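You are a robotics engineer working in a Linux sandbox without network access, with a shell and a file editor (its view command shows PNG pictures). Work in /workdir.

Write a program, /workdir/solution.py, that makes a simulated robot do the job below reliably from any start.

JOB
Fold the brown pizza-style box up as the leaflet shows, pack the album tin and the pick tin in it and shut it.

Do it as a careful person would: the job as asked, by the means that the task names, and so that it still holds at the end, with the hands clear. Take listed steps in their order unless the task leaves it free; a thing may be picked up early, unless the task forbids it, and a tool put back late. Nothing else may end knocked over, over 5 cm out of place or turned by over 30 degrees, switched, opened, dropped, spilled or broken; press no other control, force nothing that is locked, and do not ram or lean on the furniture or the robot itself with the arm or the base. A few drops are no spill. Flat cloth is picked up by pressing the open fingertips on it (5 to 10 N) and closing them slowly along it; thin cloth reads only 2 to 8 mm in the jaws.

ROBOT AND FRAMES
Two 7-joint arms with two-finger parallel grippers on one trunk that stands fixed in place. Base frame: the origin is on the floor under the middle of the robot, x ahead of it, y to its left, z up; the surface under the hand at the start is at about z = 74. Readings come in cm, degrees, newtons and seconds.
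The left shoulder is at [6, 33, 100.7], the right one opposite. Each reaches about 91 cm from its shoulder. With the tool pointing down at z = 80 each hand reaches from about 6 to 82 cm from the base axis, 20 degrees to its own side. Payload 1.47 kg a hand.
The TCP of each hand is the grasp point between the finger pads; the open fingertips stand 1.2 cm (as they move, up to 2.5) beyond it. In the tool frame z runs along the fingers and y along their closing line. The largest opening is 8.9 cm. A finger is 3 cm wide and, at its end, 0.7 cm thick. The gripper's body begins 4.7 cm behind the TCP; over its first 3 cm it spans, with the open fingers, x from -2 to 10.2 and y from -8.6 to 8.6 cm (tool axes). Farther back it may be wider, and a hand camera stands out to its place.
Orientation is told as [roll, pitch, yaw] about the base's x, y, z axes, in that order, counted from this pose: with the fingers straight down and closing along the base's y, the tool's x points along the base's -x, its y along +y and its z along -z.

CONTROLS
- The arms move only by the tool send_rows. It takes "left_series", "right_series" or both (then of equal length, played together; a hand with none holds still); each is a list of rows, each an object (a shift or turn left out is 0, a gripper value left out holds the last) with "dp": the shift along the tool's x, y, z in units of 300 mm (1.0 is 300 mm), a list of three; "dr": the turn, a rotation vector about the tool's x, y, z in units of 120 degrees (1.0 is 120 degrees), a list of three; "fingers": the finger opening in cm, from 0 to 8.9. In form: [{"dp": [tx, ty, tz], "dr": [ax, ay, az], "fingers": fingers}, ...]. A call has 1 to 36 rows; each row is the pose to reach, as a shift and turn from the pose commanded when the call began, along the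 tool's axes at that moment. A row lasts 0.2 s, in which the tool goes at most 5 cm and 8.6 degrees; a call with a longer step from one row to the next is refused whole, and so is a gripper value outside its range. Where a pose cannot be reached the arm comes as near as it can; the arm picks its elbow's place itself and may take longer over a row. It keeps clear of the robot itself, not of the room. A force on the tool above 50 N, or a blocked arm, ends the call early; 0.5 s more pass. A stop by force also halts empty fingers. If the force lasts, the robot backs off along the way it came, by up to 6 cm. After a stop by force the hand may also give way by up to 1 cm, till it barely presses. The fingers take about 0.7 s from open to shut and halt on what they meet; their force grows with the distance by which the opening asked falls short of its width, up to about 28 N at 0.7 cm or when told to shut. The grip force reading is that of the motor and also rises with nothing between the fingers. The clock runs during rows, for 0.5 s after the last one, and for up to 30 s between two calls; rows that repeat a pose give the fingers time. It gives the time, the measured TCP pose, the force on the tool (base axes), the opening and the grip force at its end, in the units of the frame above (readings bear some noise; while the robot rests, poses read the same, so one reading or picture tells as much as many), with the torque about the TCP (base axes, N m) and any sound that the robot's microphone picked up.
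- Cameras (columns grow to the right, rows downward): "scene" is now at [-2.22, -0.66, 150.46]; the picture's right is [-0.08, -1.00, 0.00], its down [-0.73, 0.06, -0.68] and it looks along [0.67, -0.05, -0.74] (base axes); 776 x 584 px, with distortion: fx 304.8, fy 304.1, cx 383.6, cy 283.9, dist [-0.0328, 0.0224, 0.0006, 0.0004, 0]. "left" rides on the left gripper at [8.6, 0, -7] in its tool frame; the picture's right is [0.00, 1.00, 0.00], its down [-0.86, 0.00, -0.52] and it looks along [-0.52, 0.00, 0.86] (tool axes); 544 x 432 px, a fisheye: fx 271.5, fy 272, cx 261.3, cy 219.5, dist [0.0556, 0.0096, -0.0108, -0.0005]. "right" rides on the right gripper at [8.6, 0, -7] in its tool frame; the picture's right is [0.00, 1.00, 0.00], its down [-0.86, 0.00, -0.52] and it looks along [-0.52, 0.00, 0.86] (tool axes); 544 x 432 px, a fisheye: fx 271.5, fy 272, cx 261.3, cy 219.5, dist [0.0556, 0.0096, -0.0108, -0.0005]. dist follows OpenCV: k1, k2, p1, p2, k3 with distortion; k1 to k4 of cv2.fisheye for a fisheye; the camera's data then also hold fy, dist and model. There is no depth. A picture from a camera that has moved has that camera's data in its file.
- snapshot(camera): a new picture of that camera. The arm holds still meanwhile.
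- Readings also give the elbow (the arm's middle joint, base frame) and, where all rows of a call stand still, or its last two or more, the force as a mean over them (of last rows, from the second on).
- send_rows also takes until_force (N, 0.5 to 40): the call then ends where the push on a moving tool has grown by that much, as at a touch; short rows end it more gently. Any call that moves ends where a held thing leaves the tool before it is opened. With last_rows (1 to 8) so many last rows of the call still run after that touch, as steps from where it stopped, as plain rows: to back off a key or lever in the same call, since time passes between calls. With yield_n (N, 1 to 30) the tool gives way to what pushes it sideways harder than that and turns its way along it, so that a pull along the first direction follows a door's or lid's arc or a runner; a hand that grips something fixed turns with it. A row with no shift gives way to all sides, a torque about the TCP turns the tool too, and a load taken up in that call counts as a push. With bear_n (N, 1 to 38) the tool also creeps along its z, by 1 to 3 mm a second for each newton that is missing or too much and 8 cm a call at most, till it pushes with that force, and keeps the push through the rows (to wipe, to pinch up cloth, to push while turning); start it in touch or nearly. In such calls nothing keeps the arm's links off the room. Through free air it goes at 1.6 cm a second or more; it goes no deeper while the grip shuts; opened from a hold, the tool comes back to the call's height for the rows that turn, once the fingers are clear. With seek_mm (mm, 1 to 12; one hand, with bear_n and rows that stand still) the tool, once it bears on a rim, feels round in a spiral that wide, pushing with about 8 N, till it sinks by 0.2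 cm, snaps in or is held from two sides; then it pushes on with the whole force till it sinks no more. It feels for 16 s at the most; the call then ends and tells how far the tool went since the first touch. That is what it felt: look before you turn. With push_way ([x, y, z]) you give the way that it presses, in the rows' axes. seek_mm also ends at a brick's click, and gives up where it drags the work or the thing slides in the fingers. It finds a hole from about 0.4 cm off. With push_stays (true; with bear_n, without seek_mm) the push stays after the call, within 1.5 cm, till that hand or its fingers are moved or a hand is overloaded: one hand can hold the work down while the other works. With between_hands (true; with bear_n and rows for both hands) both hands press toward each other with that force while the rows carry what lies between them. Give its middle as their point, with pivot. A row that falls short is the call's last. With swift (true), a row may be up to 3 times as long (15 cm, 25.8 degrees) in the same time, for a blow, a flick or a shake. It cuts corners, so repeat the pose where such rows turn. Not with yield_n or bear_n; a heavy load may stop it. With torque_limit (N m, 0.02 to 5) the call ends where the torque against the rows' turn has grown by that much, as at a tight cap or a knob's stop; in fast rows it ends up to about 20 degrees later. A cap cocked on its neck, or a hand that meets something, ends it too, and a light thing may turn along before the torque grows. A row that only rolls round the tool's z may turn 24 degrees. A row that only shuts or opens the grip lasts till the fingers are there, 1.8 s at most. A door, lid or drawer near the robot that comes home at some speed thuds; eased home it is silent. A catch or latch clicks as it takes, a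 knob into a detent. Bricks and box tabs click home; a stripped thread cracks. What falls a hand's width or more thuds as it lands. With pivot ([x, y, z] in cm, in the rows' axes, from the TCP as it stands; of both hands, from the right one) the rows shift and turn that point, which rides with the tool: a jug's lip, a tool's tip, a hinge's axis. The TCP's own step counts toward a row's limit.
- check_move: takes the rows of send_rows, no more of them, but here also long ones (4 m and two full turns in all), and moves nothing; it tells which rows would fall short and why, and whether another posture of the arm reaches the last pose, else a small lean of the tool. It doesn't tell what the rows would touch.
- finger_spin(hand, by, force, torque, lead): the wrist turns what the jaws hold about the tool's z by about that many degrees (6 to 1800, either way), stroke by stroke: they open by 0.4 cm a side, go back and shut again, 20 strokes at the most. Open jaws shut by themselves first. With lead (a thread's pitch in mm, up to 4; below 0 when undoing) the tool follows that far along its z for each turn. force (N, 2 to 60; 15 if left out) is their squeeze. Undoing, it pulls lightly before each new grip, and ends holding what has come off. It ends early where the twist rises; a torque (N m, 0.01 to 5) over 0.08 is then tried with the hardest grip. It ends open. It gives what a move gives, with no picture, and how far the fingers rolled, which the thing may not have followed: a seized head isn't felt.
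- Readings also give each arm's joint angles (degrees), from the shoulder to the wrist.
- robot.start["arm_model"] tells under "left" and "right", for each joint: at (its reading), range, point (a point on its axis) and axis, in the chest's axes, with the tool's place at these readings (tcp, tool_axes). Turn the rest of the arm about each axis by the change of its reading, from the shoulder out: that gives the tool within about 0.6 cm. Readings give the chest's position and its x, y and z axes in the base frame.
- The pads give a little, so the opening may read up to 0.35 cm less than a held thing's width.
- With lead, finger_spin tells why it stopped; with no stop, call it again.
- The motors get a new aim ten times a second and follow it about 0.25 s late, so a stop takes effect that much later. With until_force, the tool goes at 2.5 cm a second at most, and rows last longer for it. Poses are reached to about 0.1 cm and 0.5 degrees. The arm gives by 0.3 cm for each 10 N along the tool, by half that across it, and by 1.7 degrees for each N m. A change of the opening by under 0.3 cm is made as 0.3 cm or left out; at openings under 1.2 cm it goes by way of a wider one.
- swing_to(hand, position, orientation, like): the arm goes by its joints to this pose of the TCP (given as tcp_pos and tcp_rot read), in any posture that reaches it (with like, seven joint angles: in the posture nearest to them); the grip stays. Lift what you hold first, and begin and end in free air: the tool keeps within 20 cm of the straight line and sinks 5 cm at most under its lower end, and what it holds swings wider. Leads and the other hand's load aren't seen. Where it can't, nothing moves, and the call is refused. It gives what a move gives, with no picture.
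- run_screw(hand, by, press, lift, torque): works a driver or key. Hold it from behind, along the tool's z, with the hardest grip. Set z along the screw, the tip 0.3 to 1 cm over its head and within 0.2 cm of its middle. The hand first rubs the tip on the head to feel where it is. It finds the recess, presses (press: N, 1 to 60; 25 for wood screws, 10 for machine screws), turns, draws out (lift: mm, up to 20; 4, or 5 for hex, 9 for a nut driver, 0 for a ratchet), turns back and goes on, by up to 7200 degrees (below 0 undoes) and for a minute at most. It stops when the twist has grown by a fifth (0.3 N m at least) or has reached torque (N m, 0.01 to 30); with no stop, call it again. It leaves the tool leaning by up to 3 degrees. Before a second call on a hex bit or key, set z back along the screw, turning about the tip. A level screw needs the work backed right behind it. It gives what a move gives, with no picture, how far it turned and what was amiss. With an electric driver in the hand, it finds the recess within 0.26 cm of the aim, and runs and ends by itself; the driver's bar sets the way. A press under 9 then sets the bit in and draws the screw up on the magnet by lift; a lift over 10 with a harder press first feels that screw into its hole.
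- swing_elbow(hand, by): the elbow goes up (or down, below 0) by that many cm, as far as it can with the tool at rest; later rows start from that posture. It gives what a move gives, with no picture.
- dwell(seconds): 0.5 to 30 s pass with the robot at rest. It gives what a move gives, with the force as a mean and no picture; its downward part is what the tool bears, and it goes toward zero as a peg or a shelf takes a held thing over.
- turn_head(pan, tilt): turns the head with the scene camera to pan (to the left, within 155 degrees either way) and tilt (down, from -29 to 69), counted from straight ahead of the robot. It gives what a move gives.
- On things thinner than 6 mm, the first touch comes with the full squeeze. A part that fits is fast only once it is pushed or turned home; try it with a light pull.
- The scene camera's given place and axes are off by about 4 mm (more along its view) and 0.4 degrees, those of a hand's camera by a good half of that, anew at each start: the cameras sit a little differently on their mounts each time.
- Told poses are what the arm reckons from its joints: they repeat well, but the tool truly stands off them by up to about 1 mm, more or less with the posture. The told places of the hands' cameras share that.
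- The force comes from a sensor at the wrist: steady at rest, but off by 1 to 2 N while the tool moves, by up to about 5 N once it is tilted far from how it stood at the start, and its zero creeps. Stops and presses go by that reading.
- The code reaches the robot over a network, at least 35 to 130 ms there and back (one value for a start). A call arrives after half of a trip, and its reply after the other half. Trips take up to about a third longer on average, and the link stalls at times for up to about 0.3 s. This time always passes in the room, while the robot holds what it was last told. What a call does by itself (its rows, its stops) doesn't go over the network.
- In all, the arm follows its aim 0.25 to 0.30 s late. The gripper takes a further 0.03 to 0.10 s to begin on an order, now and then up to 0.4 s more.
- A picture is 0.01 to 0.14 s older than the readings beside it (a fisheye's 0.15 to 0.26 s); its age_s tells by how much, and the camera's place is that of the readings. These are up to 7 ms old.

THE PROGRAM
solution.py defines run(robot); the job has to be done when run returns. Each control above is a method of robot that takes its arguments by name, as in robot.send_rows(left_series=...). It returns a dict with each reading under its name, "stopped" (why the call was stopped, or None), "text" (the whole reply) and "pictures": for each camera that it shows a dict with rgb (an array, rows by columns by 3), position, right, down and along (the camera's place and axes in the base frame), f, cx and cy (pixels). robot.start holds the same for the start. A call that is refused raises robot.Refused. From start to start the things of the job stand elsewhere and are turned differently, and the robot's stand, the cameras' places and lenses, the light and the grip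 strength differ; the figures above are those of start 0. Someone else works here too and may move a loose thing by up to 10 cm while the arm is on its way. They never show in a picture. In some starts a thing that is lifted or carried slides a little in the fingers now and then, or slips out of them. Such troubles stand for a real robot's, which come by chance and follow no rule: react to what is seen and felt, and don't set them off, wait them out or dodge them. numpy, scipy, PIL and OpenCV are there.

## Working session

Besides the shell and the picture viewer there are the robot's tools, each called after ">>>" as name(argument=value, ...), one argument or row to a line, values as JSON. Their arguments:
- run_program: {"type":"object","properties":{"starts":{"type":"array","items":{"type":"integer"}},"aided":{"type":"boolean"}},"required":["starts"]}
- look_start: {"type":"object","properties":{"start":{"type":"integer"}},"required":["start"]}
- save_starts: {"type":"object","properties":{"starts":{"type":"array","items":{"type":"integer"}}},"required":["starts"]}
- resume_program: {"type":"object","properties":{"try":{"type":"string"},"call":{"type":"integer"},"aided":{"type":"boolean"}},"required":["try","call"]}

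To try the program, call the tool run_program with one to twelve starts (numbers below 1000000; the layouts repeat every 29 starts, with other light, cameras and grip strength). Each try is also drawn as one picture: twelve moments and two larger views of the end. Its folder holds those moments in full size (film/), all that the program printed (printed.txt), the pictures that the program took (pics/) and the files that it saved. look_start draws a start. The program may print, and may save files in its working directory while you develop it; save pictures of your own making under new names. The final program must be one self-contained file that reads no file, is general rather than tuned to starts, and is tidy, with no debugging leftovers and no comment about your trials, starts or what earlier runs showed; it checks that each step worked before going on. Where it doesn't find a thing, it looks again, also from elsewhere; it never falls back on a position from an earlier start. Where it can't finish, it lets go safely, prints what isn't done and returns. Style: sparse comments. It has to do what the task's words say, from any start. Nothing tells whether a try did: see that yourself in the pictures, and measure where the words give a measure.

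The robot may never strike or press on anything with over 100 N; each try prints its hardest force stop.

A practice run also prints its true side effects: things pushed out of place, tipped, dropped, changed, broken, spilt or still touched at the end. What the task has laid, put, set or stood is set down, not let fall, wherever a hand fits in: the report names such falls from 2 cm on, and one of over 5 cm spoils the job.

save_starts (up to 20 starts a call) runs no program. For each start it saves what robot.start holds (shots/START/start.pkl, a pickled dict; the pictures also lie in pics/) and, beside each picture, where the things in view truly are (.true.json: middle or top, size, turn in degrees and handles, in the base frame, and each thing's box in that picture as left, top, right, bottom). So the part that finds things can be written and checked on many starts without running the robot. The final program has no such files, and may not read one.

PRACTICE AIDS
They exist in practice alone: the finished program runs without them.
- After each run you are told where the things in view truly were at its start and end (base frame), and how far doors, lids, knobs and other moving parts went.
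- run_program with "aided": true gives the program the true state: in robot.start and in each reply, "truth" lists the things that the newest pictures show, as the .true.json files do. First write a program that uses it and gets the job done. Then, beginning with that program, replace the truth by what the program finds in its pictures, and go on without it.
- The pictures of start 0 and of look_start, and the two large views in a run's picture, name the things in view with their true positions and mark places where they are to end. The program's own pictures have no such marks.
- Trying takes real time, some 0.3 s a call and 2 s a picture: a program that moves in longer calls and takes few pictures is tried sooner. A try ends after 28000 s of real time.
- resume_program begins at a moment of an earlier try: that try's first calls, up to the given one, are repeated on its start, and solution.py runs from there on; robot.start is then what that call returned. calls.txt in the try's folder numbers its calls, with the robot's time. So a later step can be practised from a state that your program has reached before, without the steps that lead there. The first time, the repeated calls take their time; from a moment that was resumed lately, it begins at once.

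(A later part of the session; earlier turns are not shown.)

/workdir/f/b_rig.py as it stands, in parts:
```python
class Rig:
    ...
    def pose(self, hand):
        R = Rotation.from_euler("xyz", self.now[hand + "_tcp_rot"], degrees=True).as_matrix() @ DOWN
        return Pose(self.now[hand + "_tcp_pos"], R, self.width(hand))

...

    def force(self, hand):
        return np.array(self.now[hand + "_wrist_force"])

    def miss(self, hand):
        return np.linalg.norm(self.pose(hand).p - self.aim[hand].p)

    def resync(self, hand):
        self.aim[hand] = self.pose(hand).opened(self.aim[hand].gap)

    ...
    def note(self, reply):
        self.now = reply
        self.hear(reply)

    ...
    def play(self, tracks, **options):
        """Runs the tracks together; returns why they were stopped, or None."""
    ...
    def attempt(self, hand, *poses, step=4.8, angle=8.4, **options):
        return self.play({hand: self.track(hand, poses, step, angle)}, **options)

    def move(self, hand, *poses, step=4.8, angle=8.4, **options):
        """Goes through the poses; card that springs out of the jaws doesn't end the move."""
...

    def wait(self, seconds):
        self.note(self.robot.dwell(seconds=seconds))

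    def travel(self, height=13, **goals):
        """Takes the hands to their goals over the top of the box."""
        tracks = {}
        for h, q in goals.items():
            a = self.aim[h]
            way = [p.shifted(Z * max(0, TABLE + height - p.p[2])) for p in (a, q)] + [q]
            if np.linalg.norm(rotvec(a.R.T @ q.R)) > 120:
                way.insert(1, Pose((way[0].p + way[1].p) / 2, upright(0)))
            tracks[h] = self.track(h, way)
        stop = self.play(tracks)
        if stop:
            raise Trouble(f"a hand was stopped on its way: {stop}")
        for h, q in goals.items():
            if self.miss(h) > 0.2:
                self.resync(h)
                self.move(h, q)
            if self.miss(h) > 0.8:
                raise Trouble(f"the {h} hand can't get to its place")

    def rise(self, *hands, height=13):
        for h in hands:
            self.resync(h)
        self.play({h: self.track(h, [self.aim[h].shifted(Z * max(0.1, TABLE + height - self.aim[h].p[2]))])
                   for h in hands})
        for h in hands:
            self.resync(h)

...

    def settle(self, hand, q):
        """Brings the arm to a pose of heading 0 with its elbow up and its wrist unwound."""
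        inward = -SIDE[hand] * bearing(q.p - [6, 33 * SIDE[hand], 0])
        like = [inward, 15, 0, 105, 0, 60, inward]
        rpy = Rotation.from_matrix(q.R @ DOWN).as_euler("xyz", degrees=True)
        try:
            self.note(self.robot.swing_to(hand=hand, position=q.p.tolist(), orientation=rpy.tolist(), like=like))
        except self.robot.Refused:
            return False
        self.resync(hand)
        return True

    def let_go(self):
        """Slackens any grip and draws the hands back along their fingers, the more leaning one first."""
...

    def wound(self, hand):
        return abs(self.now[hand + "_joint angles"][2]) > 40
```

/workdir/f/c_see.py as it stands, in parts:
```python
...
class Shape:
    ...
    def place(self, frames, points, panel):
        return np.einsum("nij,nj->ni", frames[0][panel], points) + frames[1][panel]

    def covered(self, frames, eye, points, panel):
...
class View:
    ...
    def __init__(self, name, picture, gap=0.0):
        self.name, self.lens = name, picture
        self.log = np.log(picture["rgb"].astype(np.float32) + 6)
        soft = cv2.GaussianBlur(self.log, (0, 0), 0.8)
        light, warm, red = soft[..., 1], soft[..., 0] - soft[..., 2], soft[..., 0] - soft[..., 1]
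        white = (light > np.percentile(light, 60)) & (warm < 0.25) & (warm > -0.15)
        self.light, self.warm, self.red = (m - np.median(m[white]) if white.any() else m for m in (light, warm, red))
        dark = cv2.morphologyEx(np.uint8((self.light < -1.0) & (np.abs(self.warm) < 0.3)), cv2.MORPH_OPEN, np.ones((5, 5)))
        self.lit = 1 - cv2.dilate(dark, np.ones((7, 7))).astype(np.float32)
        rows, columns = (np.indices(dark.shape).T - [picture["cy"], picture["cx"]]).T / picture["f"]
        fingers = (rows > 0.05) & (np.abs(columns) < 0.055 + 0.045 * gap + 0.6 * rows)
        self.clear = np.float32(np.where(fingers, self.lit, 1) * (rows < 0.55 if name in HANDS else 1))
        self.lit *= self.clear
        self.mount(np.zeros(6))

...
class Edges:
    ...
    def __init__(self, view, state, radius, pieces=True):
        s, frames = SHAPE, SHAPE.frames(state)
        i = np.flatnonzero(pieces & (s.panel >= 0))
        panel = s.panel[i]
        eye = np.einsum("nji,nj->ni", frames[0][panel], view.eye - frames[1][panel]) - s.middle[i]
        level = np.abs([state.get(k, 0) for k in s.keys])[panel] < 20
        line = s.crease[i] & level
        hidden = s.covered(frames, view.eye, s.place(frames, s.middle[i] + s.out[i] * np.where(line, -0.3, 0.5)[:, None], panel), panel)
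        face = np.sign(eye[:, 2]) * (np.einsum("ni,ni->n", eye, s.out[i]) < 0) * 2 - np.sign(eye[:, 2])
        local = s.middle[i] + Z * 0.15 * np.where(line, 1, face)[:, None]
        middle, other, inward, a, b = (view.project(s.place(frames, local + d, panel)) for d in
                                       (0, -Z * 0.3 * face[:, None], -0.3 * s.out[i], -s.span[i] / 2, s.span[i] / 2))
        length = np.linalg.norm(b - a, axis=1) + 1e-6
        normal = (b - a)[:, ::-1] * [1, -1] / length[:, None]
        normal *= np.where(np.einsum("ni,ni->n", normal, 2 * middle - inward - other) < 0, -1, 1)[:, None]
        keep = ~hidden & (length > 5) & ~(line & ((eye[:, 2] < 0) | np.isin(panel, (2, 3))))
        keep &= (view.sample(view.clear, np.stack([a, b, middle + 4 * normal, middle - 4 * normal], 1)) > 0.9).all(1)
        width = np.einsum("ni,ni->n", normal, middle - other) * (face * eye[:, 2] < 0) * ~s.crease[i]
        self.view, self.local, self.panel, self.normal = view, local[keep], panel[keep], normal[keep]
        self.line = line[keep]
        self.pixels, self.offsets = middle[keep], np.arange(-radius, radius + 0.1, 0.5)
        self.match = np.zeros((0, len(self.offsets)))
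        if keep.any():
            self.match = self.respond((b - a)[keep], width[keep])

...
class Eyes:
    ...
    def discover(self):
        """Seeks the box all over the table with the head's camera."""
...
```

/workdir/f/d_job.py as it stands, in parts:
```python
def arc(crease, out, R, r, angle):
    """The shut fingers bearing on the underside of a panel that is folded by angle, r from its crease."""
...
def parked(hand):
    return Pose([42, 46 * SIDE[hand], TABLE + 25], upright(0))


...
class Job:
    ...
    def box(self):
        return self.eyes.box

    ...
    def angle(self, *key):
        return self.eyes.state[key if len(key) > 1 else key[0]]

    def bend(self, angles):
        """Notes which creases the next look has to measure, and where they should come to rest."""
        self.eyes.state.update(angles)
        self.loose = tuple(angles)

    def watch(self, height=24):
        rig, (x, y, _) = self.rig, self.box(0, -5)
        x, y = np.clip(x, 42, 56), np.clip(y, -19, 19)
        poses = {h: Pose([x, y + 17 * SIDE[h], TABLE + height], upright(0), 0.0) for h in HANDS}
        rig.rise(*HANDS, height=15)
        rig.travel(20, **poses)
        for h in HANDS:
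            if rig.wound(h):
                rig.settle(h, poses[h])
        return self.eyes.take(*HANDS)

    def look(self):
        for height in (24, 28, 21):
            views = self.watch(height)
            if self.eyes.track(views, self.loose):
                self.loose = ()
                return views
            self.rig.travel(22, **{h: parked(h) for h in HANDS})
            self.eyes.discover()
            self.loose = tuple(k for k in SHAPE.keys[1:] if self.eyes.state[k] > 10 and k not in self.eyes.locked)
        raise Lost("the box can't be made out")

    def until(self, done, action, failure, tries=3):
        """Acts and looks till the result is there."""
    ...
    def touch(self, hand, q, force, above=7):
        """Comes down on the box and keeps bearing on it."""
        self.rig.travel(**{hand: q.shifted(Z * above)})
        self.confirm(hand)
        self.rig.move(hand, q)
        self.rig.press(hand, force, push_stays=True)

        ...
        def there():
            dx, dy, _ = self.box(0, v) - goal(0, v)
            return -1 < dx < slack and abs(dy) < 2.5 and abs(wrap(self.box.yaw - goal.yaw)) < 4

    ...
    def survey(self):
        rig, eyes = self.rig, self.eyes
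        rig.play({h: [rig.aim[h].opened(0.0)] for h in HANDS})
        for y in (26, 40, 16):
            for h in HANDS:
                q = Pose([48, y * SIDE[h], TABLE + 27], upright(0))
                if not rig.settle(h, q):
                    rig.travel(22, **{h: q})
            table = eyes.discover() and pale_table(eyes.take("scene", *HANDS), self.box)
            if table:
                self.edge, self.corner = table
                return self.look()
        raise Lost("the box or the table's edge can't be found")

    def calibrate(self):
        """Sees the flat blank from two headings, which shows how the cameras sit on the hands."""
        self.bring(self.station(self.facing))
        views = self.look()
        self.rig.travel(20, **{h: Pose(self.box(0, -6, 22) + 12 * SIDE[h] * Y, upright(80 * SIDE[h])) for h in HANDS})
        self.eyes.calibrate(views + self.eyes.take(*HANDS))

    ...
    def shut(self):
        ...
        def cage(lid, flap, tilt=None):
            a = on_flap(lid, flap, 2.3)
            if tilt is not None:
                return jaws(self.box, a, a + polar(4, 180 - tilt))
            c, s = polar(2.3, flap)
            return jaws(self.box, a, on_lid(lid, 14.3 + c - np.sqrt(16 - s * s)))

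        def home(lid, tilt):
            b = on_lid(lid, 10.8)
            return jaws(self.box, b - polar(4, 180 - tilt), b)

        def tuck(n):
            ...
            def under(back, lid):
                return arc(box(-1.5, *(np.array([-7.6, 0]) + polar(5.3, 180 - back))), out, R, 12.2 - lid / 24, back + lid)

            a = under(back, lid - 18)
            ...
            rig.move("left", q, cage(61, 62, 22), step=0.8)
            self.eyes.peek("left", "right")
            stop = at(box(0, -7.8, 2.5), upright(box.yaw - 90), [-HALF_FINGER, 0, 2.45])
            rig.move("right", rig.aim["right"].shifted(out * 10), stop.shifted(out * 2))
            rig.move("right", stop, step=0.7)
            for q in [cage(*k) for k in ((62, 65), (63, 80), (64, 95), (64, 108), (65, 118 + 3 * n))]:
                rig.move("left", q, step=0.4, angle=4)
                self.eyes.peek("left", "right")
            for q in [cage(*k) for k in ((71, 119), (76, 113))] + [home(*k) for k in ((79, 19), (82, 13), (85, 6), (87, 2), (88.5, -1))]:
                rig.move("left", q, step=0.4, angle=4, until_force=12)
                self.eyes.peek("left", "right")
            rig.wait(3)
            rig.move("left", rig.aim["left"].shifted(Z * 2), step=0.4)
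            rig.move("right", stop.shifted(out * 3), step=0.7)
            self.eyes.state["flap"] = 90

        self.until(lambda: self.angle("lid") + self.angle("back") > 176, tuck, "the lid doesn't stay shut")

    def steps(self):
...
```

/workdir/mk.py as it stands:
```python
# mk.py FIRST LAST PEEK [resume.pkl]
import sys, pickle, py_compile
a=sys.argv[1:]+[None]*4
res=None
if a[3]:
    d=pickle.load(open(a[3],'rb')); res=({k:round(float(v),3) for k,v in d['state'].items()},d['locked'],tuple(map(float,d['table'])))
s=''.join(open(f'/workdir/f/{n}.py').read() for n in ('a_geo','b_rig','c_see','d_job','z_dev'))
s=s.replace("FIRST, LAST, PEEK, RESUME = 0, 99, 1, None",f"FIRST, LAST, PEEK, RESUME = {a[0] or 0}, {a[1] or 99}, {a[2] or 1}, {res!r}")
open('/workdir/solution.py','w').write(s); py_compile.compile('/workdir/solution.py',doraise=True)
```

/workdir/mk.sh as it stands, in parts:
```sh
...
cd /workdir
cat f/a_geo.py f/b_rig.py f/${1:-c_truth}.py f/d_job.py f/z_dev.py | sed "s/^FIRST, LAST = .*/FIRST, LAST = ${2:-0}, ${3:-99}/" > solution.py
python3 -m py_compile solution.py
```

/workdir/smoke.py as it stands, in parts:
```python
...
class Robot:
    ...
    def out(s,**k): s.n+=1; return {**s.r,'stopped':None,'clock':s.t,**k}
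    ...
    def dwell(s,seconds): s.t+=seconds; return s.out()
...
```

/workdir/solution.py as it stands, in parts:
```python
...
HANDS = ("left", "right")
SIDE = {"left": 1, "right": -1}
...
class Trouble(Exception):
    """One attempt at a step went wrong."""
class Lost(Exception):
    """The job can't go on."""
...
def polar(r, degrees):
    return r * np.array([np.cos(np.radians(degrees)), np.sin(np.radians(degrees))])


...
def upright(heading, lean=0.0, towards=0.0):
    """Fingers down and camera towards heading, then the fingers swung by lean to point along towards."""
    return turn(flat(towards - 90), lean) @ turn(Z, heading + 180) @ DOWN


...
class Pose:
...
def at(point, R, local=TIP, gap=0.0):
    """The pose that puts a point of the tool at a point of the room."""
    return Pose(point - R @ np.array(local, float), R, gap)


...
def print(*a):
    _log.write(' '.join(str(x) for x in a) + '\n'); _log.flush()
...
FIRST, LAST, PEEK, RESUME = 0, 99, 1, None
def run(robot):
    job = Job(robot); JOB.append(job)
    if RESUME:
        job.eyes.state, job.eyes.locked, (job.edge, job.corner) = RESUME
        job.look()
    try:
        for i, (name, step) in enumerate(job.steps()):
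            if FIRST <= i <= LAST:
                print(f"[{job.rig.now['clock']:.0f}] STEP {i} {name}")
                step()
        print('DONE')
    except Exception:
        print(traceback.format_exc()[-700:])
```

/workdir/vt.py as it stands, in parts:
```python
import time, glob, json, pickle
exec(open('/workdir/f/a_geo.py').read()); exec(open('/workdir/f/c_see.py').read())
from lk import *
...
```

```bash
cd /workdir; python3 - <<'E'
def sub(path, *pairs):
    s=open(path).read()
    for a,b in pairs:
        assert s.count(a)==1,(path,a,s.count(a)); s=s.replace(a,b)
    open(path,'w').write(s)
sub('f/b_rig.py',
('''    def force(self, hand):
        return np.array(self.now[hand + "_wrist_force"])

    def miss(self, hand):
        return np.linalg.norm(self.pose(hand).p - self.aim[hand].p)
''','''    def miss(self, hand, goal):
        return np.linalg.norm(self.pose(hand).p - goal.p)
'''),
('''    def travel(self, height=13, **goals):
        """Takes the hands to their goals over the top of the box."""
''','''    def head_for(self, height, **goals):
        """Takes the hands to their goals over the top of the box. Tells whether they got there."""
'''),
('''        stop = self.play(tracks)
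        if stop:
            raise Trouble(f"a hand was stopped on its way: {stop}")
        for h, q in goals.items():
            if self.miss(h) > 0.2:
                self.resync(h)
                self.move(h, q)
            if self.miss(h) > 0.8:
                raise Trouble(f"the {h} hand can't get to its place")
''','''        if self.play(tracks):
            return False
        for h, q in goals.items():
            if self.miss(h, q) > 0.2:
                self.resync(h)
                self.attempt(h, q)
        return all(self.miss(h, q) < 0.8 for h, q in goals.items())

    def travel(self, height=13, **goals):
        if not self.head_for(height, **goals):
            raise Trouble("a hand can't get to its place")
'''),
('''    def wait(self, seconds):
        self.note(self.robot.dwell(seconds=seconds))
''','''    def wait(self, seconds):
        self.note(self.robot.dwell(seconds=seconds))

    def face(self, pan):
        self.note(self.robot.turn_head(pan=pan, tilt=48))
'''),
('''

    def wound(self, hand):
        return abs(self.now[hand + "_joint angles"][2]) > 40
''','\n'),
('''    def settle(self, hand, q):''','''    def wound(self, hand):
        return abs(self.now[hand + "_joint angles"][2]) > 40

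    def settle(self, hand, q):'''))
sub('f/c_see.py',
('''        dark = cv2.morphologyEx(np.uint8((self.light < -1.0) & (np.abs(self.warm) < 0.3)), cv2.MORPH_OPEN, np.ones((5, 5)))
''','''        dark = np.uint8((self.light < -1.0) & (np.abs(self.warm) < 0.3))
        dark = cv2.morphologyEx(dark, cv2.MORPH_OPEN, np.ones((5, 5)))
'''),
('''        hidden = s.covered(frames, view.eye, s.place(frames, s.middle[i] + s.out[i] * np.where(line, -0.3, 0.5)[:, None], panel), panel)
''','''        beside = s.place(frames, s.middle[i] + s.out[i] * np.where(line, -0.3, 0.5)[:, None], panel)
        hidden = s.covered(frames, view.eye, beside, panel)
'''))
sub('f/d_job.py',
("        rig.travel(20, **poses)\n","        rig.head_for(20, **poses)\n"),
('''            self.rig.travel(22, **{h: parked(h) for h in HANDS})
            self.eyes.discover()''','''            self.park()
            self.eyes.discover()'''),
('''            self.rig.travel(22, **{h: parked(h) for h in HANDS})
            point = self.box(u, v)''','''            self.park()
            point = self.box(u, v)'''),
('''    def watch(self, height=24):''','''    def park(self):
        self.rig.head_for(22, **{h: parked(h) for h in HANDS})

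    def watch(self, height):'''),
('''        for y in (26, 40, 16):
''','''        for y, pan in ((26, 0), (40, -15), (16, 15), (34, 0)):
'''),
("                    rig.travel(22, **{h: q})\n","                    rig.head_for(22, **{h: q})\n"),
('''                return self.look()
        raise Lost("the box or''','''                return self.look()
            rig.face(pan)
        raise Lost("the box or'''),
('''        self.rig.travel(20, **{h: Pose(self.box(0, -6, 22) + 12 * SIDE[h] * Y, upright(80 * SIDE[h])) for h in HANDS})
''','''        middle = self.box(0, -6, 22)
        self.rig.head_for(20, **{h: Pose(middle + 12 * SIDE[h] * Y, upright(80 * SIDE[h])) for h in HANDS})
'''),
('''                return arc(box(-1.5, *(np.array([-7.6, 0]) + polar(5.3, 180 - back))), out, R, 12.2 - lid / 24, back + lid)
''','''                crease = box(-1.5, *(np.array([-7.6, 0]) + polar(5.3, 180 - back)))
                return arc(crease, out, R, 12.2 - lid / 24, back + lid)
'''),
('''            for q in [cage(*k) for k in ((71, 119), (76, 113))] + [home(*k) for k in ((79, 19), (82, 13), (85, 6), (87, 2), (88.5, -1))]:
''','''            closing = [home(*k) for k in ((79, 19), (82, 13), (85, 6), (87, 2), (88.5, -1))]
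            for q in [cage(71, 119), cage(76, 113)] + closing:
'''),
('''            rig.wait(3)
''','''            rig.attempt("left", home(90, -1), step=0.2, until_force=6)
            rig.wait(3)
'''),
('''        self.until(lambda: self.angle("lid") + self.angle("back") > 176, tuck, "the lid doesn't stay shut")
''','''        def ajar():
            return 180 - self.angle("lid") - self.angle("back")

        def close(n):
            if ajar() > 15:
                return tuck(n)
            self.touch("left", at(self.box(0, 4, 6.3 + 0.2 * ajar()), upright(0)), 6)
            self.bend({"lid": 91})

        self.until(lambda: ajar() < 4, close, "the lid doesn't stay shut", 4)
'''))
open('f/e_run.py','w').write('''

def run(robot):
    job = Job(robot)
    steps = job.steps()
    try:
        while steps:
            steps[0][1]()
            del steps[0]
        print("The box is folded, packed and shut.")
    except (Lost, robot.Refused) as reason:
        job.rig.let_go()
        job.rig.rise(*HANDS, height=24)
        print(f"Stopped, as {reason}. Not done: {'; '.join(name for name, _ in steps)}.")
''')
open('fin.py','w').write('''# builds the final single file
import re, py_compile
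s=''.join(open(f'/workdir/f/{n}.py').read() for n in ('a_geo','b_rig','c_see','d_job','e_run'))
s=re.sub(r'^ *self\\.eyes\\.peek\\(.*\\)\\n','',s,flags=re.M)
s=re.sub(r'\\n+(?=(?:class|def) )','\\n\\n\\n',s)
assert 'peek' not in s
open('/workdir/final.py','w').write(s); open('/workdir/solution.py','w').write(s); py_compile.compile('/workdir/solution.py',doraise=True)
print(len(s.splitlines()),'lines; too long:',[i+1 for i,l in enumerate(s.splitlines()) if len(l)>120])
''')
E
grep -n "rig.miss\|self.miss" f/[a-d]_[a-z]*.py | grep -v old; python3 fin.py; python3 smoke.py final.py; python3 mk.py 0 99 1
```

```text
f/b_rig.py:100:            if self.miss(h, q) > 0.2:
f/b_rig.py:103:        return all(self.miss(h, q) < 0.8 for h, q in goals.items())
1229 lines; too long: []
The box is folded, packed and shut.
ok 274 calls 499 s
The box is folded, packed and shut.
ok 290 calls 523 s
```

>>> run_program(
  starts=[131,132,133,135,138,139,140],
  aided=true,
)

```text
start 131: the program ran to its end; ended at 693 s after 400 calls; force stops 0; side effects: none; picture: runs/059_start131/film.png
truly, at the start (base frame, cm): brown pizza-style box middle [56.5, 2.1, 74.1], turned 164.0 degrees; album tin middle [79.7, -16.8, 74.9], turned 64.0 degrees; brown pizza-style box inside top [56.4, 2.0, 74.3], turned 164.0 degrees; pick tin middle [81.9, 11.0, 74.8], turned -177.0 degrees; brown pizza-style box right front ear middle [48.0, 15.3, 74.1], turned to -0.0 degrees (shut 90.0, open 0.0); brown pizza-style box inner wall middle [61.0, 17.8, 74.1], turned to -0.0 degrees (shut 90.0, open 0.0); brown pizza-style box wall top middle [60.2, 14.9, 74.1], turned to -0.0 degrees (shut 90.0, open 0.0); brown pizza-style box front wall middle [59.3, 12.1, 74.1],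 turned to -0.0 degrees (shut 90.0, open 0.0); brown pizza-style box right side middle [45.1, 5.4, 74.1], turned to 0.0 degrees (shut 90.0, open 0.0); brown pizza-style box left front ear middle [70.7, 8.7, 74.1], turned to -0.0 degrees (shut 90.0, open 0.0); brown pizza-style box right back ear middle [42.3, -4.4, 74.1], turned to 0.0 degrees (shut 90.0, open 0.0); mallet stick middle [75.8, 37.6, 75.9], turned -90.0 degrees; brown pizza-style box left side middle [67.8, -1.2, 74.1], turned to -0.0 degrees (shut 90.0, open 0.0); brown pizza-style box back wall middle [53.6, -7.8, 74.1], turned to -0.0 degrees (shut 90.0, open 0.0); mallet stick middle [75.8, 42.5, 75.9], turned -90.0 degrees; stick rest middle [75.8, 40.0, 75.0], turned -90.0 degrees
truly, at the end (base frame, cm): brown pizza-style box middle [50.9, 0.2, 74.1], turned 180.0 degrees; brown pizza-style box wall top middle [50.9, 7.6, 79.5], turned to 90.3 degrees (shut 90.0, open 0.0); brown pizza-style box lid flap middle [50.9, 6.8, 77.2], turned to 87.2 degrees (shut 90.0, open 0.0); brown pizza-style box front wall middle [50.9, 7.9, 76.8], turned to 89.5 degrees (shut 90.0, open 0.0); brown pizza-style box inner wall middle [50.9, 7.2, 76.8], turned to 88.9 degrees (shut 90.0, open 0.0); brown pizza-style box lid middle [50.9, -0.5, 79.4], turned to 92.5 degrees (shut 90.0, open 0.0); brown pizza-style box left front ear middle [57.1, 7.5, 76.8], turned to 89.6 degrees (shut 90.0, open 0.0); brown pizza-style box right lid wing middle [42.3, -0.1, 77.4], turned to 94.0 degrees (shut 90.0, open 0.0); brown pizza-style box left lid wing middle [59.5, -0.2, 77.4], turned to 92.6 degrees (shut 90.0, open 0.0); brown pizza-style box back wall middle [50.8, -7.5, 76.8], turned to 87.6 degrees (shut 90.0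, open 0.0); brown pizza-style box right side middle [41.8, 0.3, 76.8], turned to 91.1 degrees (shut 90.0, open 0.0); brown pizza-style box left side middle [60.0, 0.2, 76.8], turned to 90.3 degrees (shut 90.0, open 0.0); brown pizza-style box left back ear middle [57.0, -7.1, 76.8], turned to 89.5 degrees (shut 90.0, open 0.0); mallet stick middle [75.8, 37.6, 75.9], turned -90.0 degrees; mallet stick middle [75.8, 42.5, 75.9], turned -90.0 degrees; stick rest middle [75.8, 40.0, 75.0], turned -90.0 degrees
truly, parts that move: brown pizza-style box right front ear turns from 90 (shut) to 0 (open) degrees: -0 at the start, -2 to 141.4 on the way, 89.6 at the end; brown pizza-style box inner wall turns from 90 (shut) to 0 (open) degrees: -0 at the start, -0 to 110.1 on the way, 88.9 at the end; brown pizza-style box wall top turns from 90 (shut) to 0 (open) degrees: -0 at the start, -0 to 110.9 on the way, 90.3 at the end; brown pizza-style box front wall turns from 90 (shut) to 0 (open) degrees: -0 at the start, -0 to 90.5 on the way, 89.5 at the end; brown pizza-style box right side turns from 90 (shut) to 0 (open) degrees: 0 at the start, 0 to 135.4 on the way, 91.1 at the end; brown pizza-style box left front ear turns from 90 (shut) to 0 (open) degrees: -0 at the start, -2.9 to 146.8 on the way, 89.6 at the end; brown pizza-style box right back ear turns from 90 (shut) to 0 (open) degrees: 0 at the start, -2 to 158 on the way, 89.5 at the end; brown pizza-style box left side turns from 90 (shut) to 0 (open) degrees: -0 at the start, -0 to 135.9 on the way, 90.3 at the end

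start 132: the program ran to its end; ended at 775 s after 451 calls; force stops 0; side effects: none; picture: runs/059_start132/film.png
truly, at the start (base frame, cm): brown pizza-style box middle [58.1, -3.7, 74.1], turned 167.0 degrees; album tin middle [79.2, 18.1, 74.9], turned -78.0 degrees; brown pizza-style box inside top [58.1, -3.9, 74.3], turned 167.0 degrees; pick tin middle [80.6, -4.5, 74.8], turned -99.0 degrees; brown pizza-style box right back ear middle [44.4, -11.1, 74.1], turned to 0.0 degrees (shut 90.0, open 0.0); brown pizza-style box right lid wing middle [43.2, -21.3, 74.1], turned to 0.0 degrees (shut 90.0, open 0.0); brown pizza-style box back wall middle [55.9, -13.8, 74.1], turned to -0.0 degrees (shut 90.0, open 0.0); brown pizza-style box lid middle [53.7, -23.3, 74.1], turned to 0.0 degrees (shut 90.0, open 0.0); brown pizza-style box right side middle [46.6, -1.1, 74.1], turned to 0.0 degrees (shut 90.0, open 0.0); brown pizza-style box lid flap middle [51.7, -32.5, 74.1], turned to 0.0 degrees (shut 90.0, open 0.0); brown pizza-style box left lid wing middle [64.1, -26.0, 74.1], turned to 0.0 degrees (shut 90.0, open 0.0); brown pizza-style box left back ear middle [67.4, -16.3, 74.1], turned to 0.0 degrees (shut 90.0, open 0.0); brown pizza-style box right front ear middle [48.9, 8.9, 74.1], turned to -0.0 degrees (shut 90.0, open 0.0); brown pizza-style box front wall middle [60.4, 6.4, 74.1], turned to -0.0 degrees (shut 90.0, open 0.0); brown pizza-style box left side middle [69.7, -6.3, 74.1], turned to 0.0 degrees (shut 90.0, open 0.0); brown pizza-style box wall top middle [61.0, 9.3, 74.1], turned to -0.0 degrees (shut 90.0, open 0.0)
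truly, at the end (base frame, cm): brown pizza-style box middle [50.8, 0.4, 74.1], turned 180.0 degrees; brown pizza-style box wall top middle [50.8, 7.7, 79.5], turned to 89.4 degrees (shut 90.0, open 0.0); brown pizza-style box front wall middle [50.8, 8.0, 76.8], turned to 89.5 degrees (shut 90.0, open 0.0); brown pizza-style box lid flap middle [50.8, 6.9, 77.1], turned to 86.7 degrees (shut 90.0, open 0.0); brown pizza-style box inner wall middle [50.8, 7.3, 76.8], turned to 89.8 degrees (shut 90.0, open 0.0); brown pizza-style box lid middle [50.8, -0.4, 79.4], turned to 93.1 degrees (shut 90.0, open 0.0); brown pizza-style box left front ear middle [56.9, 7.7, 76.8], turned to 89.6 degrees (shut 90.0, open 0.0); brown pizza-style box right lid wing middle [42.2, -0.1, 77.3], turned to 93.4 degrees (shut 90.0, open 0.0); brown pizza-style box left lid wing middle [59.3, -0.1, 77.3], turned to 93.1 degrees (shut 90.0, open 0.0); brown pizza-style box back wall middle [50.7, -7.4, 76.8], turned to 87.7 degrees (shut 90.0, open 0.0); brown pizza-style box right side middle [41.7, 0.4, 76.8], turned to 91.1 degrees (shut 90.0, open 0.0); brown pizza-style box left side middle [59.9, 0.4, 76.8], turned to 90.5 degrees (shut 90.0, open 0.0); brown pizza-style box left back ear middle [56.9, -7.0, 76.8], turned to 89.5 degrees (shut 90.0, open 0.0); mallet stick middle [75.8, 37.6, 75.9], turned -90.0 degrees; mallet stick middle [75.8, 42.5, 75.9], turned -90.0 degrees; stick rest middle [75.8, 40.0, 75.0], turned -90.0 degrees
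truly, parts that move: brown pizza-style box right back ear turns from 90 (shut) to 0 (open) degrees: 0 at the start, -4.1 to 159.1 on the way, 89.5 at the end; brown pizza-style box right lid wing turns from 90 (shut) to 0 (open) degrees: 0 at the start, 0 to 160.2 on the way, 93.4 at the end; brown pizza-style box back wall turns from 90 (shut) to 0 (open) degrees: -0 at the start, -0.2 to 90.5 on the way, 87.7 at the end; brown pizza-style box lid turns from 90 (shut) to 0 (open) degrees: 0 at the start, -0.2 to 93.1 on the way, 93.1 at the end; brown pizza-style box right side turns from 90 (shut) to 0 (open) degrees: 0 at the start, 0 to 136.6 on the way, 91.1 at the end; brown pizza-style box lid flap turns from 90 (shut) to 0 (open) degrees: 0 at the start, 0 to 102.4 on the way, 86.7 at the end; brown pizza-style box left lid wing turns from 90 (shut) to 0 (open) degrees: 0 at the start, 0 to 159.8 on the way, 93.1 at the end; brown pizza-style box left back ear turns from 90 (shut) to 0 (open) degrees: 0 at the start, -1.8 to 163.6 on the way, 89.5 at the end

start 133: the program ran to its end; ended at 731 s after 425 calls; force stops 0; side effects: none; picture: runs/059_start133/film.png
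truly, at the start (base frame, cm): brown pizza-style box middle [59.5, 15.8, 74.1], turned -164.0 degrees; album tin middle [82.0, 7.6, 74.9], turned 11.0 degrees; brown pizza-style box inside top [59.5, 15.7, 74.3], turned -164.0 degrees; pick tin middle [82.6, -14.2, 74.8], turned -50.0 degrees; brown pizza-style box right front ear middle [45.3, 22.4, 74.1], turned to -0.0 degrees (shut 90.0, open 0.0); brown pizza-style box right side middle [48.1, 12.5, 74.1], turned to 0.0 degrees (shut 90.0, open 0.0); brown pizza-style box right lid wing middle [54.9, -6.8, 74.1], turned to 0.0 degrees (shut 90.0, open 0.0); brown pizza-style box front wall middle [56.6, 25.7, 74.1], turned to -0.0 degrees (shut 90.0, open 0.0); brown pizza-style box right back ear middle [51.0, 2.7, 74.1], turned to 0.0 degrees (shut 90.0, open 0.0); brown pizza-style box wall top middle [55.7, 28.6, 74.1], turned to -0.0 degrees (shut 90.0, open 0.0); brown pizza-style box inner wall middle [54.9, 31.4, 74.1], turned to -0.0 degrees (shut 90.0, open 0.0); brown pizza-style box lid flap middle [67.7, -12.5, 74.1], turned to 0.0 degrees (shut 90.0, open 0.0); brown pizza-style box lid middle [65.1, -3.5, 74.1], turned to 0.0 degrees (shut 90.0, open 0.0); brown pizza-style box back wall middle [62.4, 5.9, 74.1], turned to -0.0 degrees (shut 90.0, open 0.0); brown pizza-style box left front ear middle [67.9, 29.0, 74.1], turned to -0.0 degrees (shut 90.0, open 0.0); brown pizza-style box left side middle [70.8, 19.1, 74.1], turned to 0.0 degrees (shut 90.0, open 0.0)
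truly, at the end (base frame, cm): brown pizza-style box middle [50.1, 0.5, 74.1], turned 180.0 degrees; brown pizza-style box wall top middle [50.2, 7.9, 79.5], turned to 88.7 degrees (shut 90.0, open 0.0); brown pizza-style box front wall middle [50.2, 8.2, 76.8], turned to 89.5 degrees (shut 90.0, open 0.0); brown pizza-style box lid flap middle [50.2, 7.0, 77.0], turned to 86.6 degrees (shut 90.0, open 0.0); brown pizza-style box inner wall middle [50.2, 7.5, 76.9], turned to 90.5 degrees (shut 90.0, open 0.0); brown pizza-style box lid middle [50.1, -0.2, 79.3], turned to 93.1 degrees (shut 90.0, open 0.0); brown pizza-style box left front ear middle [56.4, 7.8, 76.8], turned to 89.6 degrees (shut 90.0, open 0.0); brown pizza-style box left lid wing middle [58.7, 0.0, 77.3], turned to 92.1 degrees (shut 90.0, open 0.0); brown pizza-style box right side middle [41.0, 0.6, 76.8], turned to 91.1 degrees (shut 90.0, open 0.0); brown pizza-style box back wall middle [50.0, -7.3, 76.8], turned to 87.7 degrees (shut 90.0, open 0.0); brown pizza-style box left side middle [59.2, 0.4, 76.8], turned to 90.4 degrees (shut 90.0, open 0.0); brown pizza-style box left back ear middle [56.2, -6.9, 76.8], turned to 89.5 degrees (shut 90.0, open 0.0); mallet stick middle [75.8, 37.6, 75.9], turned -90.0 degrees; mallet stick middle [75.8, 42.5, 75.9], turned -90.0 degrees; stick rest middle [75.8, 40.0, 75.0], turned -90.0 degrees
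truly, parts that move: brown pizza-style box right front ear turns from 90 (shut) to 0 (open) degrees: -0 at the start, -2 to 141.1 on the way, 89.6 at the end; brown pizza-style box right side turns from 90 (shut) to 0 (open) degrees: 0 at the start, 0 to 135.4 on the way, 91.1 at the end; brown pizza-style box right lid wing turns from 90 (shut) to 0 (open) degrees: 0 at the start, 0 to 161.4 on the way, 94 at the end; brown pizza-style box front wall turns from 90 (shut) to 0 (open) degrees: -0 at the start, -0 to 90.5 on the way, 89.5 at the end; brown pizza-style box right back ear turns from 90 (shut) to 0 (open) degrees: 0 at the start, -2 to 158.5 on the way, 89.5 at the end; brown pizza-style box wall top turns from 90 (shut) to 0 (open) degrees: -0 at the start, -0 to 110 on the way, 88.7 at the end; brown pizza-style box inner wall turns from 90 (shut) to 0 (open) degrees: -0 at the start, -0 to 111.2 on the way, 90.5 at the end; brown pizza-style box lid flap turns from 90 (shut) to 0 (open) degrees: 0 at the start, 0 to 108.9 on the way, 86.6 at the end

start 135: the program ran to its end; ended at 715 s after 410 calls; force stops 0; side effects: none; picture: runs/059_start135/film.png
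truly, at the start (base frame, cm): brown pizza-style box middle [59.2, -11.5, 74.1], turned -164.0 degrees; album tin middle [79.4, 3.6, 74.9], turned -4.0 degrees; brown pizza-style box inside top [59.2, -11.7, 74.3], turned -164.0 degrees; pick tin middle [81.7, -10.4, 74.8], turned -26.0 degrees; brown pizza-style box right back ear middle [50.7, -24.7, 74.1], turned to 0.0 degrees (shut 90.0, open 0.0); brown pizza-style box inner wall middle [54.6, 4.1, 74.1], turned to -0.0 degrees (shut 90.0, open 0.0); brown pizza-style box right side middle [47.8, -14.8, 74.1], turned to -0.0 degrees (shut 90.0, open 0.0); brown pizza-style box wall top middle [55.4, 1.3, 74.1], turned to -0.0 degrees (shut 90.0, open 0.0); brown pizza-style box right lid wing middle [54.6, -34.2, 74.1], turned to 0.0 degrees (shut 90.0, open 0.0); brown pizza-style box right front ear middle [44.9, -5.0, 74.1], turned to -0.0 degrees (shut 90.0, open 0.0); brown pizza-style box front wall middle [56.2, -1.6, 74.1], turned to -0.0 degrees (shut 90.0, open 0.0); brown pizza-style box back wall middle [62.1, -21.4, 74.1], turned to -0.0 degrees (shut 90.0, open 0.0); brown pizza-style box lid middle [64.8, -30.8, 74.1], turned to 0.0 degrees (shut 90.0, open 0.0); brown pizza-style box left front ear middle [67.6, 1.7, 74.1], turned to -0.0 degrees (shut 90.0, open 0.0); mallet stick middle [75.8, 27.6, 75.9], turned -90.0 degrees; brown pizza-style box lid flap middle [67.5, -39.8, 74.1], turned to 0.0 degrees (shut 90.0, open 0.0)
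truly, at the end (base frame, cm): brown pizza-style box middle [50.8, 0.3, 74.1], turned -180.0 degrees; brown pizza-style box wall top middle [50.8, 7.6, 79.5], turned to 90.0 degrees (shut 90.0, open 0.0); brown pizza-style box front wall middle [50.8, 8.0, 76.8], turned to 89.5 degrees (shut 90.0, open 0.0); brown pizza-style box lid flap middle [50.8, 6.8, 77.1], turned to 86.7 degrees (shut 90.0, open 0.0); brown pizza-style box inner wall middle [50.8, 7.3, 76.8], turned to 89.2 degrees (shut 90.0, open 0.0); brown pizza-style box lid middle [50.8, -0.4, 79.4], turned to 93.1 degrees (shut 90.0, open 0.0); brown pizza-style box left front ear middle [57.0, 7.6, 76.7], turned to 89.6 degrees (shut 90.0, open 0.0); brown pizza-style box left lid wing middle [59.4, -0.1, 77.3], turned to 92.7 degrees (shut 90.0, open 0.0); brown pizza-style box right lid wing middle [42.2, -0.2, 77.3], turned to 92.5 degrees (shut 90.0, open 0.0); brown pizza-style box back wall middle [50.8, -7.5, 76.8], turned to 87.7 degrees (shut 90.0, open 0.0); brown pizza-style box left side middle [59.9, 0.3, 76.8], turned to 91.0 degrees (shut 90.0, open 0.0); brown pizza-style box right side middle [41.7, 0.3, 76.8], turned to 91.1 degrees (shut 90.0, open 0.0); brown pizza-style box left back ear middle [57.0, -7.0, 76.7], turned to 89.5 degrees (shut 90.0, open 0.0); mallet stick middle [75.8, 27.6, 75.9], turned -90.0 degrees; mallet stick middle [75.8, 32.5, 75.9], turned -90.0 degrees; stick rest middle [75.8, 30.0, 75.0], turned -90.0 degrees
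truly, parts that move: brown pizza-style box right back ear turns from 90 (shut) to 0 (open) degrees: 0 at the start, -3.5 to 159.6 on the way, 89.5 at the end; brown pizza-style box inner wall turns from 90 (shut) to 0 (open) degrees: -0 at the start, -0 to 111 on the way, 89.2 at the end; brown pizza-style box right side turns from 90 (shut) to 0 (open) degrees: -0 at the start, -0 to 136.3 on the way, 91.1 at the end; brown pizza-style box wall top turns from 90 (shut) to 0 (open) degrees: -0 at the start, -0 to 110.3 on the way, 90 at the end; brown pizza-style box right lid wing turns from 90 (shut) to 0 (open) degrees: 0 at the start, 0 to 158.7 on the way, 92.5 at the end; brown pizza-style box right front ear turns from 90 (shut) to 0 (open) degrees: -0 at the start, -3.5 to 141 on the way, 89.6 at the end; brown pizza-style box front wall turns from 90 (shut) to 0 (open) degrees: -0 at the start, -0 to 90.5 on the way, 89.5 at the end; brown pizza-style box back wall turns from 90 (shut) to 0 (open) degrees: -0 at the start, -0.2 to 90.6 on the way, 87.7 at the end

start 138: the program ran to its end; ended at 803 s after 439 calls; force stops 0; side effects: none; picture: runs/059_start138/film.png
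truly, at the start (base frame, cm): brown pizza-style box middle [60.7, -24.2, 74.1], turned -147.0 degrees; album tin middle [77.1, -5.2, 74.9], turned -69.0 degrees; brown pizza-style box inside top [60.8, -24.4, 74.3], turned -147.0 degrees; pick tin middle [81.9, -16.9, 74.8], turned 131.0 degrees; brown pizza-style box right back ear middle [56.3, -39.2, 74.1], turned to 0.0 degrees (shut 90.0, open 0.0); brown pizza-style box right side middle [50.7, -30.6, 74.1], turned to -0.0 degrees (shut 90.0, open 0.0); mallet head middle [64.3, 37.5, 75.1], turned 90.0 degrees; brown pizza-style box right front ear middle [45.2, -22.0, 74.1], turned to -0.0 degrees (shut 90.0, open 0.0); brown pizza-style box right lid wing middle [62.7, -47.2, 74.1], turned to 0.0 degrees (shut 90.0, open 0.0); green resonator tube middle [69.8, 40.8, 76.4], turned 90.0 degrees; brown pizza-style box back wall middle [66.3, -32.9, 74.1], turned to -0.0 degrees (shut 90.0, open 0.0); mallet head middle [69.8, 34.5, 75.1], turned 90.0 degrees; brown pizza-style box lid middle [71.6, -41.1, 74.1], turned to 0.0 degrees (shut 90.0, open 0.0); brown pizza-style box front wall middle [55.1, -15.5, 74.1], turned to -0.0 degrees (shut 90.0, open 0.0); brown pizza-style box wall top middle [53.4, -13.0, 74.1], turned to -0.0 degrees (shut 90.0, open 0.0); blue resonator tube middle [76.3, 40.8, 76.1], turned 90.0 degrees
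truly, at the end (base frame, cm): brown pizza-style box middle [50.1, 0.4, 74.1], turned 180.0 degrees; brown pizza-style box wall top middle [50.1, 7.8, 79.5], turned to 90.1 degrees (shut 90.0, open 0.0); brown pizza-style box front wall middle [50.1, 8.1, 76.8], turned to 89.5 degrees (shut 90.0, open 0.0); brown pizza-style box lid flap middle [50.1, 6.9, 77.0], turned to 86.4 degrees (shut 90.0, open 0.0); brown pizza-style box inner wall middle [50.1, 7.4, 76.8], turned to 89.2 degrees (shut 90.0, open 0.0); brown pizza-style box lid middle [50.1, -0.3, 79.3], turned to 93.3 degrees (shut 90.0, open 0.0); brown pizza-style box left front ear middle [56.3, 7.7, 76.8], turned to 89.6 degrees (shut 90.0, open 0.0); brown pizza-style box right lid wing middle [41.6, 0.0, 77.3], turned to 94.1 degrees (shut 90.0, open 0.0); brown pizza-style box left lid wing middle [58.7, 0.0, 77.3], turned to 94.0 degrees (shut 90.0, open 0.0); brown pizza-style box right side middle [41.0, 0.5, 76.8], turned to 91.1 degrees (shut 90.0, open 0.0); brown pizza-style box back wall middle [50.1, -7.3, 76.8], turned to 87.7 degrees (shut 90.0, open 0.0); brown pizza-style box left side middle [59.3, 0.4, 76.8], turned to 90.4 degrees (shut 90.0, open 0.0); brown pizza-style box left back ear middle [56.3, -6.9, 76.8], turned to 89.5 degrees (shut 90.0, open 0.0); mallet stick middle [75.8, 22.6, 75.9], turned -90.0 degrees; mallet stick middle [75.8, 27.5, 75.9], turned -90.0 degrees; mallet head middle [64.3, 37.5, 75.1], turned 90.0 degrees
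truly, parts that move: brown pizza-style box right back ear turns from 90 (shut) to 0 (open) degrees: 0 at the start, -2.6 to 158.3 on the way, 89.5 at the end; brown pizza-style box right side turns from 90 (shut) to 0 (open) degrees: -0 at the start, -0 to 135.8 on the way, 91.1 at the end; brown pizza-style box right front ear turns from 90 (shut) to 0 (open) degrees: -0 at the start, -2.7 to 139.9 on the way, 89.6 at the end; brown pizza-style box right lid wing turns from 90 (shut) to 0 (open) degrees: 0 at the start, 0 to 161.4 on the way, 94.1 at the end; brown pizza-style box back wall turns from 90 (shut) to 0 (open) degrees: -0 at the start, -0.4 to 90.5 on the way, 87.7 at the end; brown pizza-style box lid turns from 90 (shut) to 0 (open) degrees: 0 at the start, -0.1 to 93.3 on the way, 93.3 at the end; brown pizza-style box front wall turns from 90 (shut) to 0 (open) degrees: -0 at the start, -0.1 to 90.5 on the way, 89.5 at the end; brown pizza-style box wall top turns from 90 (shut) to 0 (open) degrees: -0 at the start, -0 to 111.7 on the way, 90.1 at the end

start 139: the program ran to its end; ended at 750 s after 419 calls; force stops 0; side effects: none; picture: runs/059_start139/film.png
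truly, at the start (base frame, cm): brown pizza-style box middle [62.7, -7.5, 74.1], turned -173.0 degrees; album tin middle [79.8, 15.7, 74.9], turned -86.0 degrees; brown pizza-style box inside top [62.8, -7.7, 74.3], turned -173.0 degrees; pick tin middle [82.7, -6.5, 74.8], turned 27.0 degrees; brown pizza-style box right back ear middle [52.2, -19.0, 74.1], turned to 0.0 degrees (shut 90.0, open 0.0); brown pizza-style box right side middle [51.0, -8.9, 74.1], turned to 0.0 degrees (shut 90.0, open 0.0); brown pizza-style box right lid wing middle [54.4, -29.0, 74.1], turned to 0.0 degrees (shut 90.0, open 0.0); brown pizza-style box right front ear middle [49.9, 1.3, 74.1], turned to -0.0 degrees (shut 90.0, open 0.0); brown pizza-style box back wall middle [63.9, -17.8, 74.1], turned to -0.0 degrees (shut 90.0, open 0.0); brown pizza-style box lid middle [65.0, -27.5, 74.1], turned to 0.0 degrees (shut 90.0, open 0.0); brown pizza-style box inner wall middle [60.9, 8.6, 74.1], turned to -0.0 degrees (shut 90.0, open 0.0); brown pizza-style box wall top middle [61.2, 5.7, 74.1], turned to -0.0 degrees (shut 90.0, open 0.0); brown pizza-style box front wall middle [61.6, 2.8, 74.1], turned to -0.0 degrees (shut 90.0, open 0.0); brown pizza-style box lid flap middle [66.1, -36.8, 74.1], turned to 0.0 degrees (shut 90.0, open 0.0); brown pizza-style box left back ear middle [75.6, -16.3, 74.1], turned to 0.0 degrees (shut 90.0, open 0.0); brown pizza-style box left side middle [74.5, -6.2, 74.1], turned to 0.0 degrees (shut 90.0, open 0.0)
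truly, at the end (base frame, cm): brown pizza-style box middle [50.5, 0.3, 74.1], turned -180.0 degrees; brown pizza-style box wall top middle [50.5, 7.7, 79.5], turned to 88.9 degrees (shut 90.0, open 0.0); brown pizza-style box front wall middle [50.5, 8.0, 76.8], turned to 89.5 degrees (shut 90.0, open 0.0); brown pizza-style box lid flap middle [50.5, 6.9, 77.1], turned to 86.7 degrees (shut 90.0, open 0.0); brown pizza-style box inner wall middle [50.5, 7.3, 76.9], turned to 90.3 degrees (shut 90.0, open 0.0); brown pizza-style box lid middle [50.5, -0.4, 79.4], turned to 93.0 degrees (shut 90.0, open 0.0); brown pizza-style box left front ear middle [56.7, 7.7, 76.8], turned to 89.6 degrees (shut 90.0, open 0.0); brown pizza-style box left lid wing middle [59.1, -0.1, 77.3], turned to 93.4 degrees (shut 90.0, open 0.0); brown pizza-style box right lid wing middle [42.0, -0.1, 77.3], turned to 94.3 degrees (shut 90.0, open 0.0); brown pizza-style box back wall middle [50.5, -7.4, 76.8], turned to 87.7 degrees (shut 90.0, open 0.0); brown pizza-style box left side middle [59.7, 0.4, 76.8], turned to 90.2 degrees (shut 90.0, open 0.0); brown pizza-style box right side middle [41.4, 0.3, 76.8], turned to 91.1 degrees (shut 90.0, open 0.0); brown pizza-style box left back ear middle [56.7, -7.0, 76.8], turned to 89.5 degrees (shut 90.0, open 0.0); mallet stick middle [75.8, 37.6, 75.9], turned -90.0 degrees; mallet stick middle [75.8, 42.5, 75.9], turned -90.0 degrees; stick rest middle [75.8, 40.0, 75.0], turned -90.0 degrees
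truly, parts that move: brown pizza-style box right back ear turns from 90 (shut) to 0 (open) degrees: 0 at the start, -3.5 to 160 on the way, 89.5 at the end; brown pizza-style box right side turns from 90 (shut) to 0 (open) degrees: 0 at the start, 0 to 136.3 on the way, 91.1 at the end; brown pizza-style box right lid wing turns from 90 (shut) to 0 (open) degrees: 0 at the start, 0 to 161.7 on the way, 94.3 at the end; brown pizza-style box right front ear turns from 90 (shut) to 0 (open) degrees: -0 at the start, -3.5 to 141 on the way, 89.6 at the end; brown pizza-style box back wall turns from 90 (shut) to 0 (open) degrees: -0 at the start, -0.2 to 90.6 on the way, 87.7 at the end; brown pizza-style box lid turns from 90 (shut) to 0 (open) degrees: 0 at the start, -0.1 to 93 on the way, 93 at the end; brown pizza-style box inner wall turns from 90 (shut) to 0 (open) degrees: -0 at the start, -0 to 109.2 on the way, 90.3 at the end; brown pizza-style box wall top turns from 90 (shut) to 0 (open) degrees: -0 at the start, -0 to 110.1 on the way, 88.9 at the end

start 140: the program ran to its end; ended at 716 s after 415 calls; force stops 0; side effects: none; picture: runs/059_start140/film.png
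truly, at the start (base frame, cm): brown pizza-style box middle [58.9, -10.8, 74.1], turned 165.0 degrees; album tin middle [80.0, 10.9, 74.9], turned -82.0 degrees; brown pizza-style box inside top [58.9, -10.9, 74.3], turned 165.0 degrees; pick tin middle [82.7, -20.5, 74.8], turned 133.0 degrees; brown pizza-style box right lid wing middle [43.2, -27.7, 74.1], turned to 0.0 degrees (shut 90.0, open 0.0); brown pizza-style box right front ear middle [50.3, 2.2, 74.1], turned to -0.0 degrees (shut 90.0, open 0.0); brown pizza-style box lid middle [53.6, -30.2, 74.1], turned to 0.0 degrees (shut 90.0, open 0.0); brown pizza-style box right back ear middle [44.8, -17.5, 74.1], turned to 0.0 degrees (shut 90.0, open 0.0); brown pizza-style box lid flap middle [51.1, -39.2, 74.1], turned to 0.0 degrees (shut 90.0, open 0.0); brown pizza-style box back wall middle [56.2, -20.7, 74.1], turned to -0.0 degrees (shut 90.0, open 0.0); brown pizza-style box inner wall middle [63.2, 4.9, 74.1], turned to -0.0 degrees (shut 90.0, open 0.0); brown pizza-style box wall top middle [62.5, 2.1, 74.1], turned to -0.0 degrees (shut 90.0, open 0.0); brown pizza-style box right side middle [47.5, -7.6, 74.1], turned to 0.0 degrees (shut 90.0, open 0.0); brown pizza-style box front wall middle [61.7, -0.8, 74.1], turned to -0.0 degrees (shut 90.0, open 0.0); brown pizza-style box left lid wing middle [63.9, -33.3, 74.1], turned to 0.0 degrees (shut 90.0, open 0.0); brown pizza-style box left back ear middle [67.6, -23.8, 74.1], turned to 0.0 degrees (shut 90.0, open 0.0)
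truly, at the end (base frame, cm): brown pizza-style box middle [50.5, 0.4, 74.1], turned -180.0 degrees; brown pizza-style box wall top middle [50.5, 7.7, 79.5], turned to 89.6 degrees (shut 90.0, open 0.0); brown pizza-style box front wall middle [50.5, 8.0, 76.8], turned to 89.5 degrees (shut 90.0, open 0.0); brown pizza-style box lid flap middle [50.5, 6.9, 77.0], turned to 86.7 degrees (shut 90.0, open 0.0); brown pizza-style box inner wall middle [50.5, 7.3, 76.8], turned to 89.6 degrees (shut 90.0, open 0.0); brown pizza-style box lid middle [50.5, -0.3, 79.4], turned to 93.1 degrees (shut 90.0, open 0.0); brown pizza-style box left front ear middle [56.7, 7.7, 76.8], turned to 89.6 degrees (shut 90.0, open 0.0); brown pizza-style box left lid wing middle [59.2, 0.0, 77.3], turned to 91.4 degrees (shut 90.0, open 0.0); brown pizza-style box back wall middle [50.6, -7.4, 76.8], turned to 87.7 degrees (shut 90.0, open 0.0); brown pizza-style box left side middle [59.7, 0.4, 76.8], turned to 90.4 degrees (shut 90.0, open 0.0); brown pizza-style box right side middle [41.4, 0.3, 76.8], turned to 91.1 degrees (shut 90.0, open 0.0); brown pizza-style box left back ear middle [56.7, -7.0, 76.8], turned to 89.5 degrees (shut 90.0, open 0.0); mallet stick middle [75.8, 27.6, 75.9], turned -90.0 degrees; mallet stick middle [75.8, 32.5, 75.9], turned -90.0 degrees; stick rest middle [75.8, 30.0, 75.0], turned -90.0 degrees; mallet head middle [64.3, 42.5, 75.1], turned 90.0 degrees
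truly, parts that move: brown pizza-style box right lid wing turns from 90 (shut) to 0 (open) degrees: 0 at the start, 0 to 160.4 on the way, 93.5 at the end; brown pizza-style box right front ear turns from 90 (shut) to 0 (open) degrees: -0 at the start, -2.9 to 142.1 on the way, 89.6 at the end; brown pizza-style box lid turns from 90 (shut) to 0 (open) degrees: 0 at the start, -0.1 to 93.1 on the way, 93.1 at the end; brown pizza-style box right back ear turns from 90 (shut) to 0 (open) degrees: 0 at the start, -2.9 to 159.8 on the way, 89.5 at the end; brown pizza-style box lid flap turns from 90 (shut) to 0 (open) degrees: 0 at the start, 0 to 108.8 on the way, 86.7 at the end; brown pizza-style box back wall turns from 90 (shut) to 0 (open) degrees: -0 at the start, -0.2 to 90.6 on the way, 87.7 at the end; brown pizza-style box inner wall turns from 90 (shut) to 0 (open) degrees: -0 at the start, -0 to 110.6 on the way, 89.6 at the end; brown pizza-style box wall top turns from 90 (shut) to 0 (open) degrees: -0 at the start, -0 to 110.6 on the way, 89.6 at the end
```

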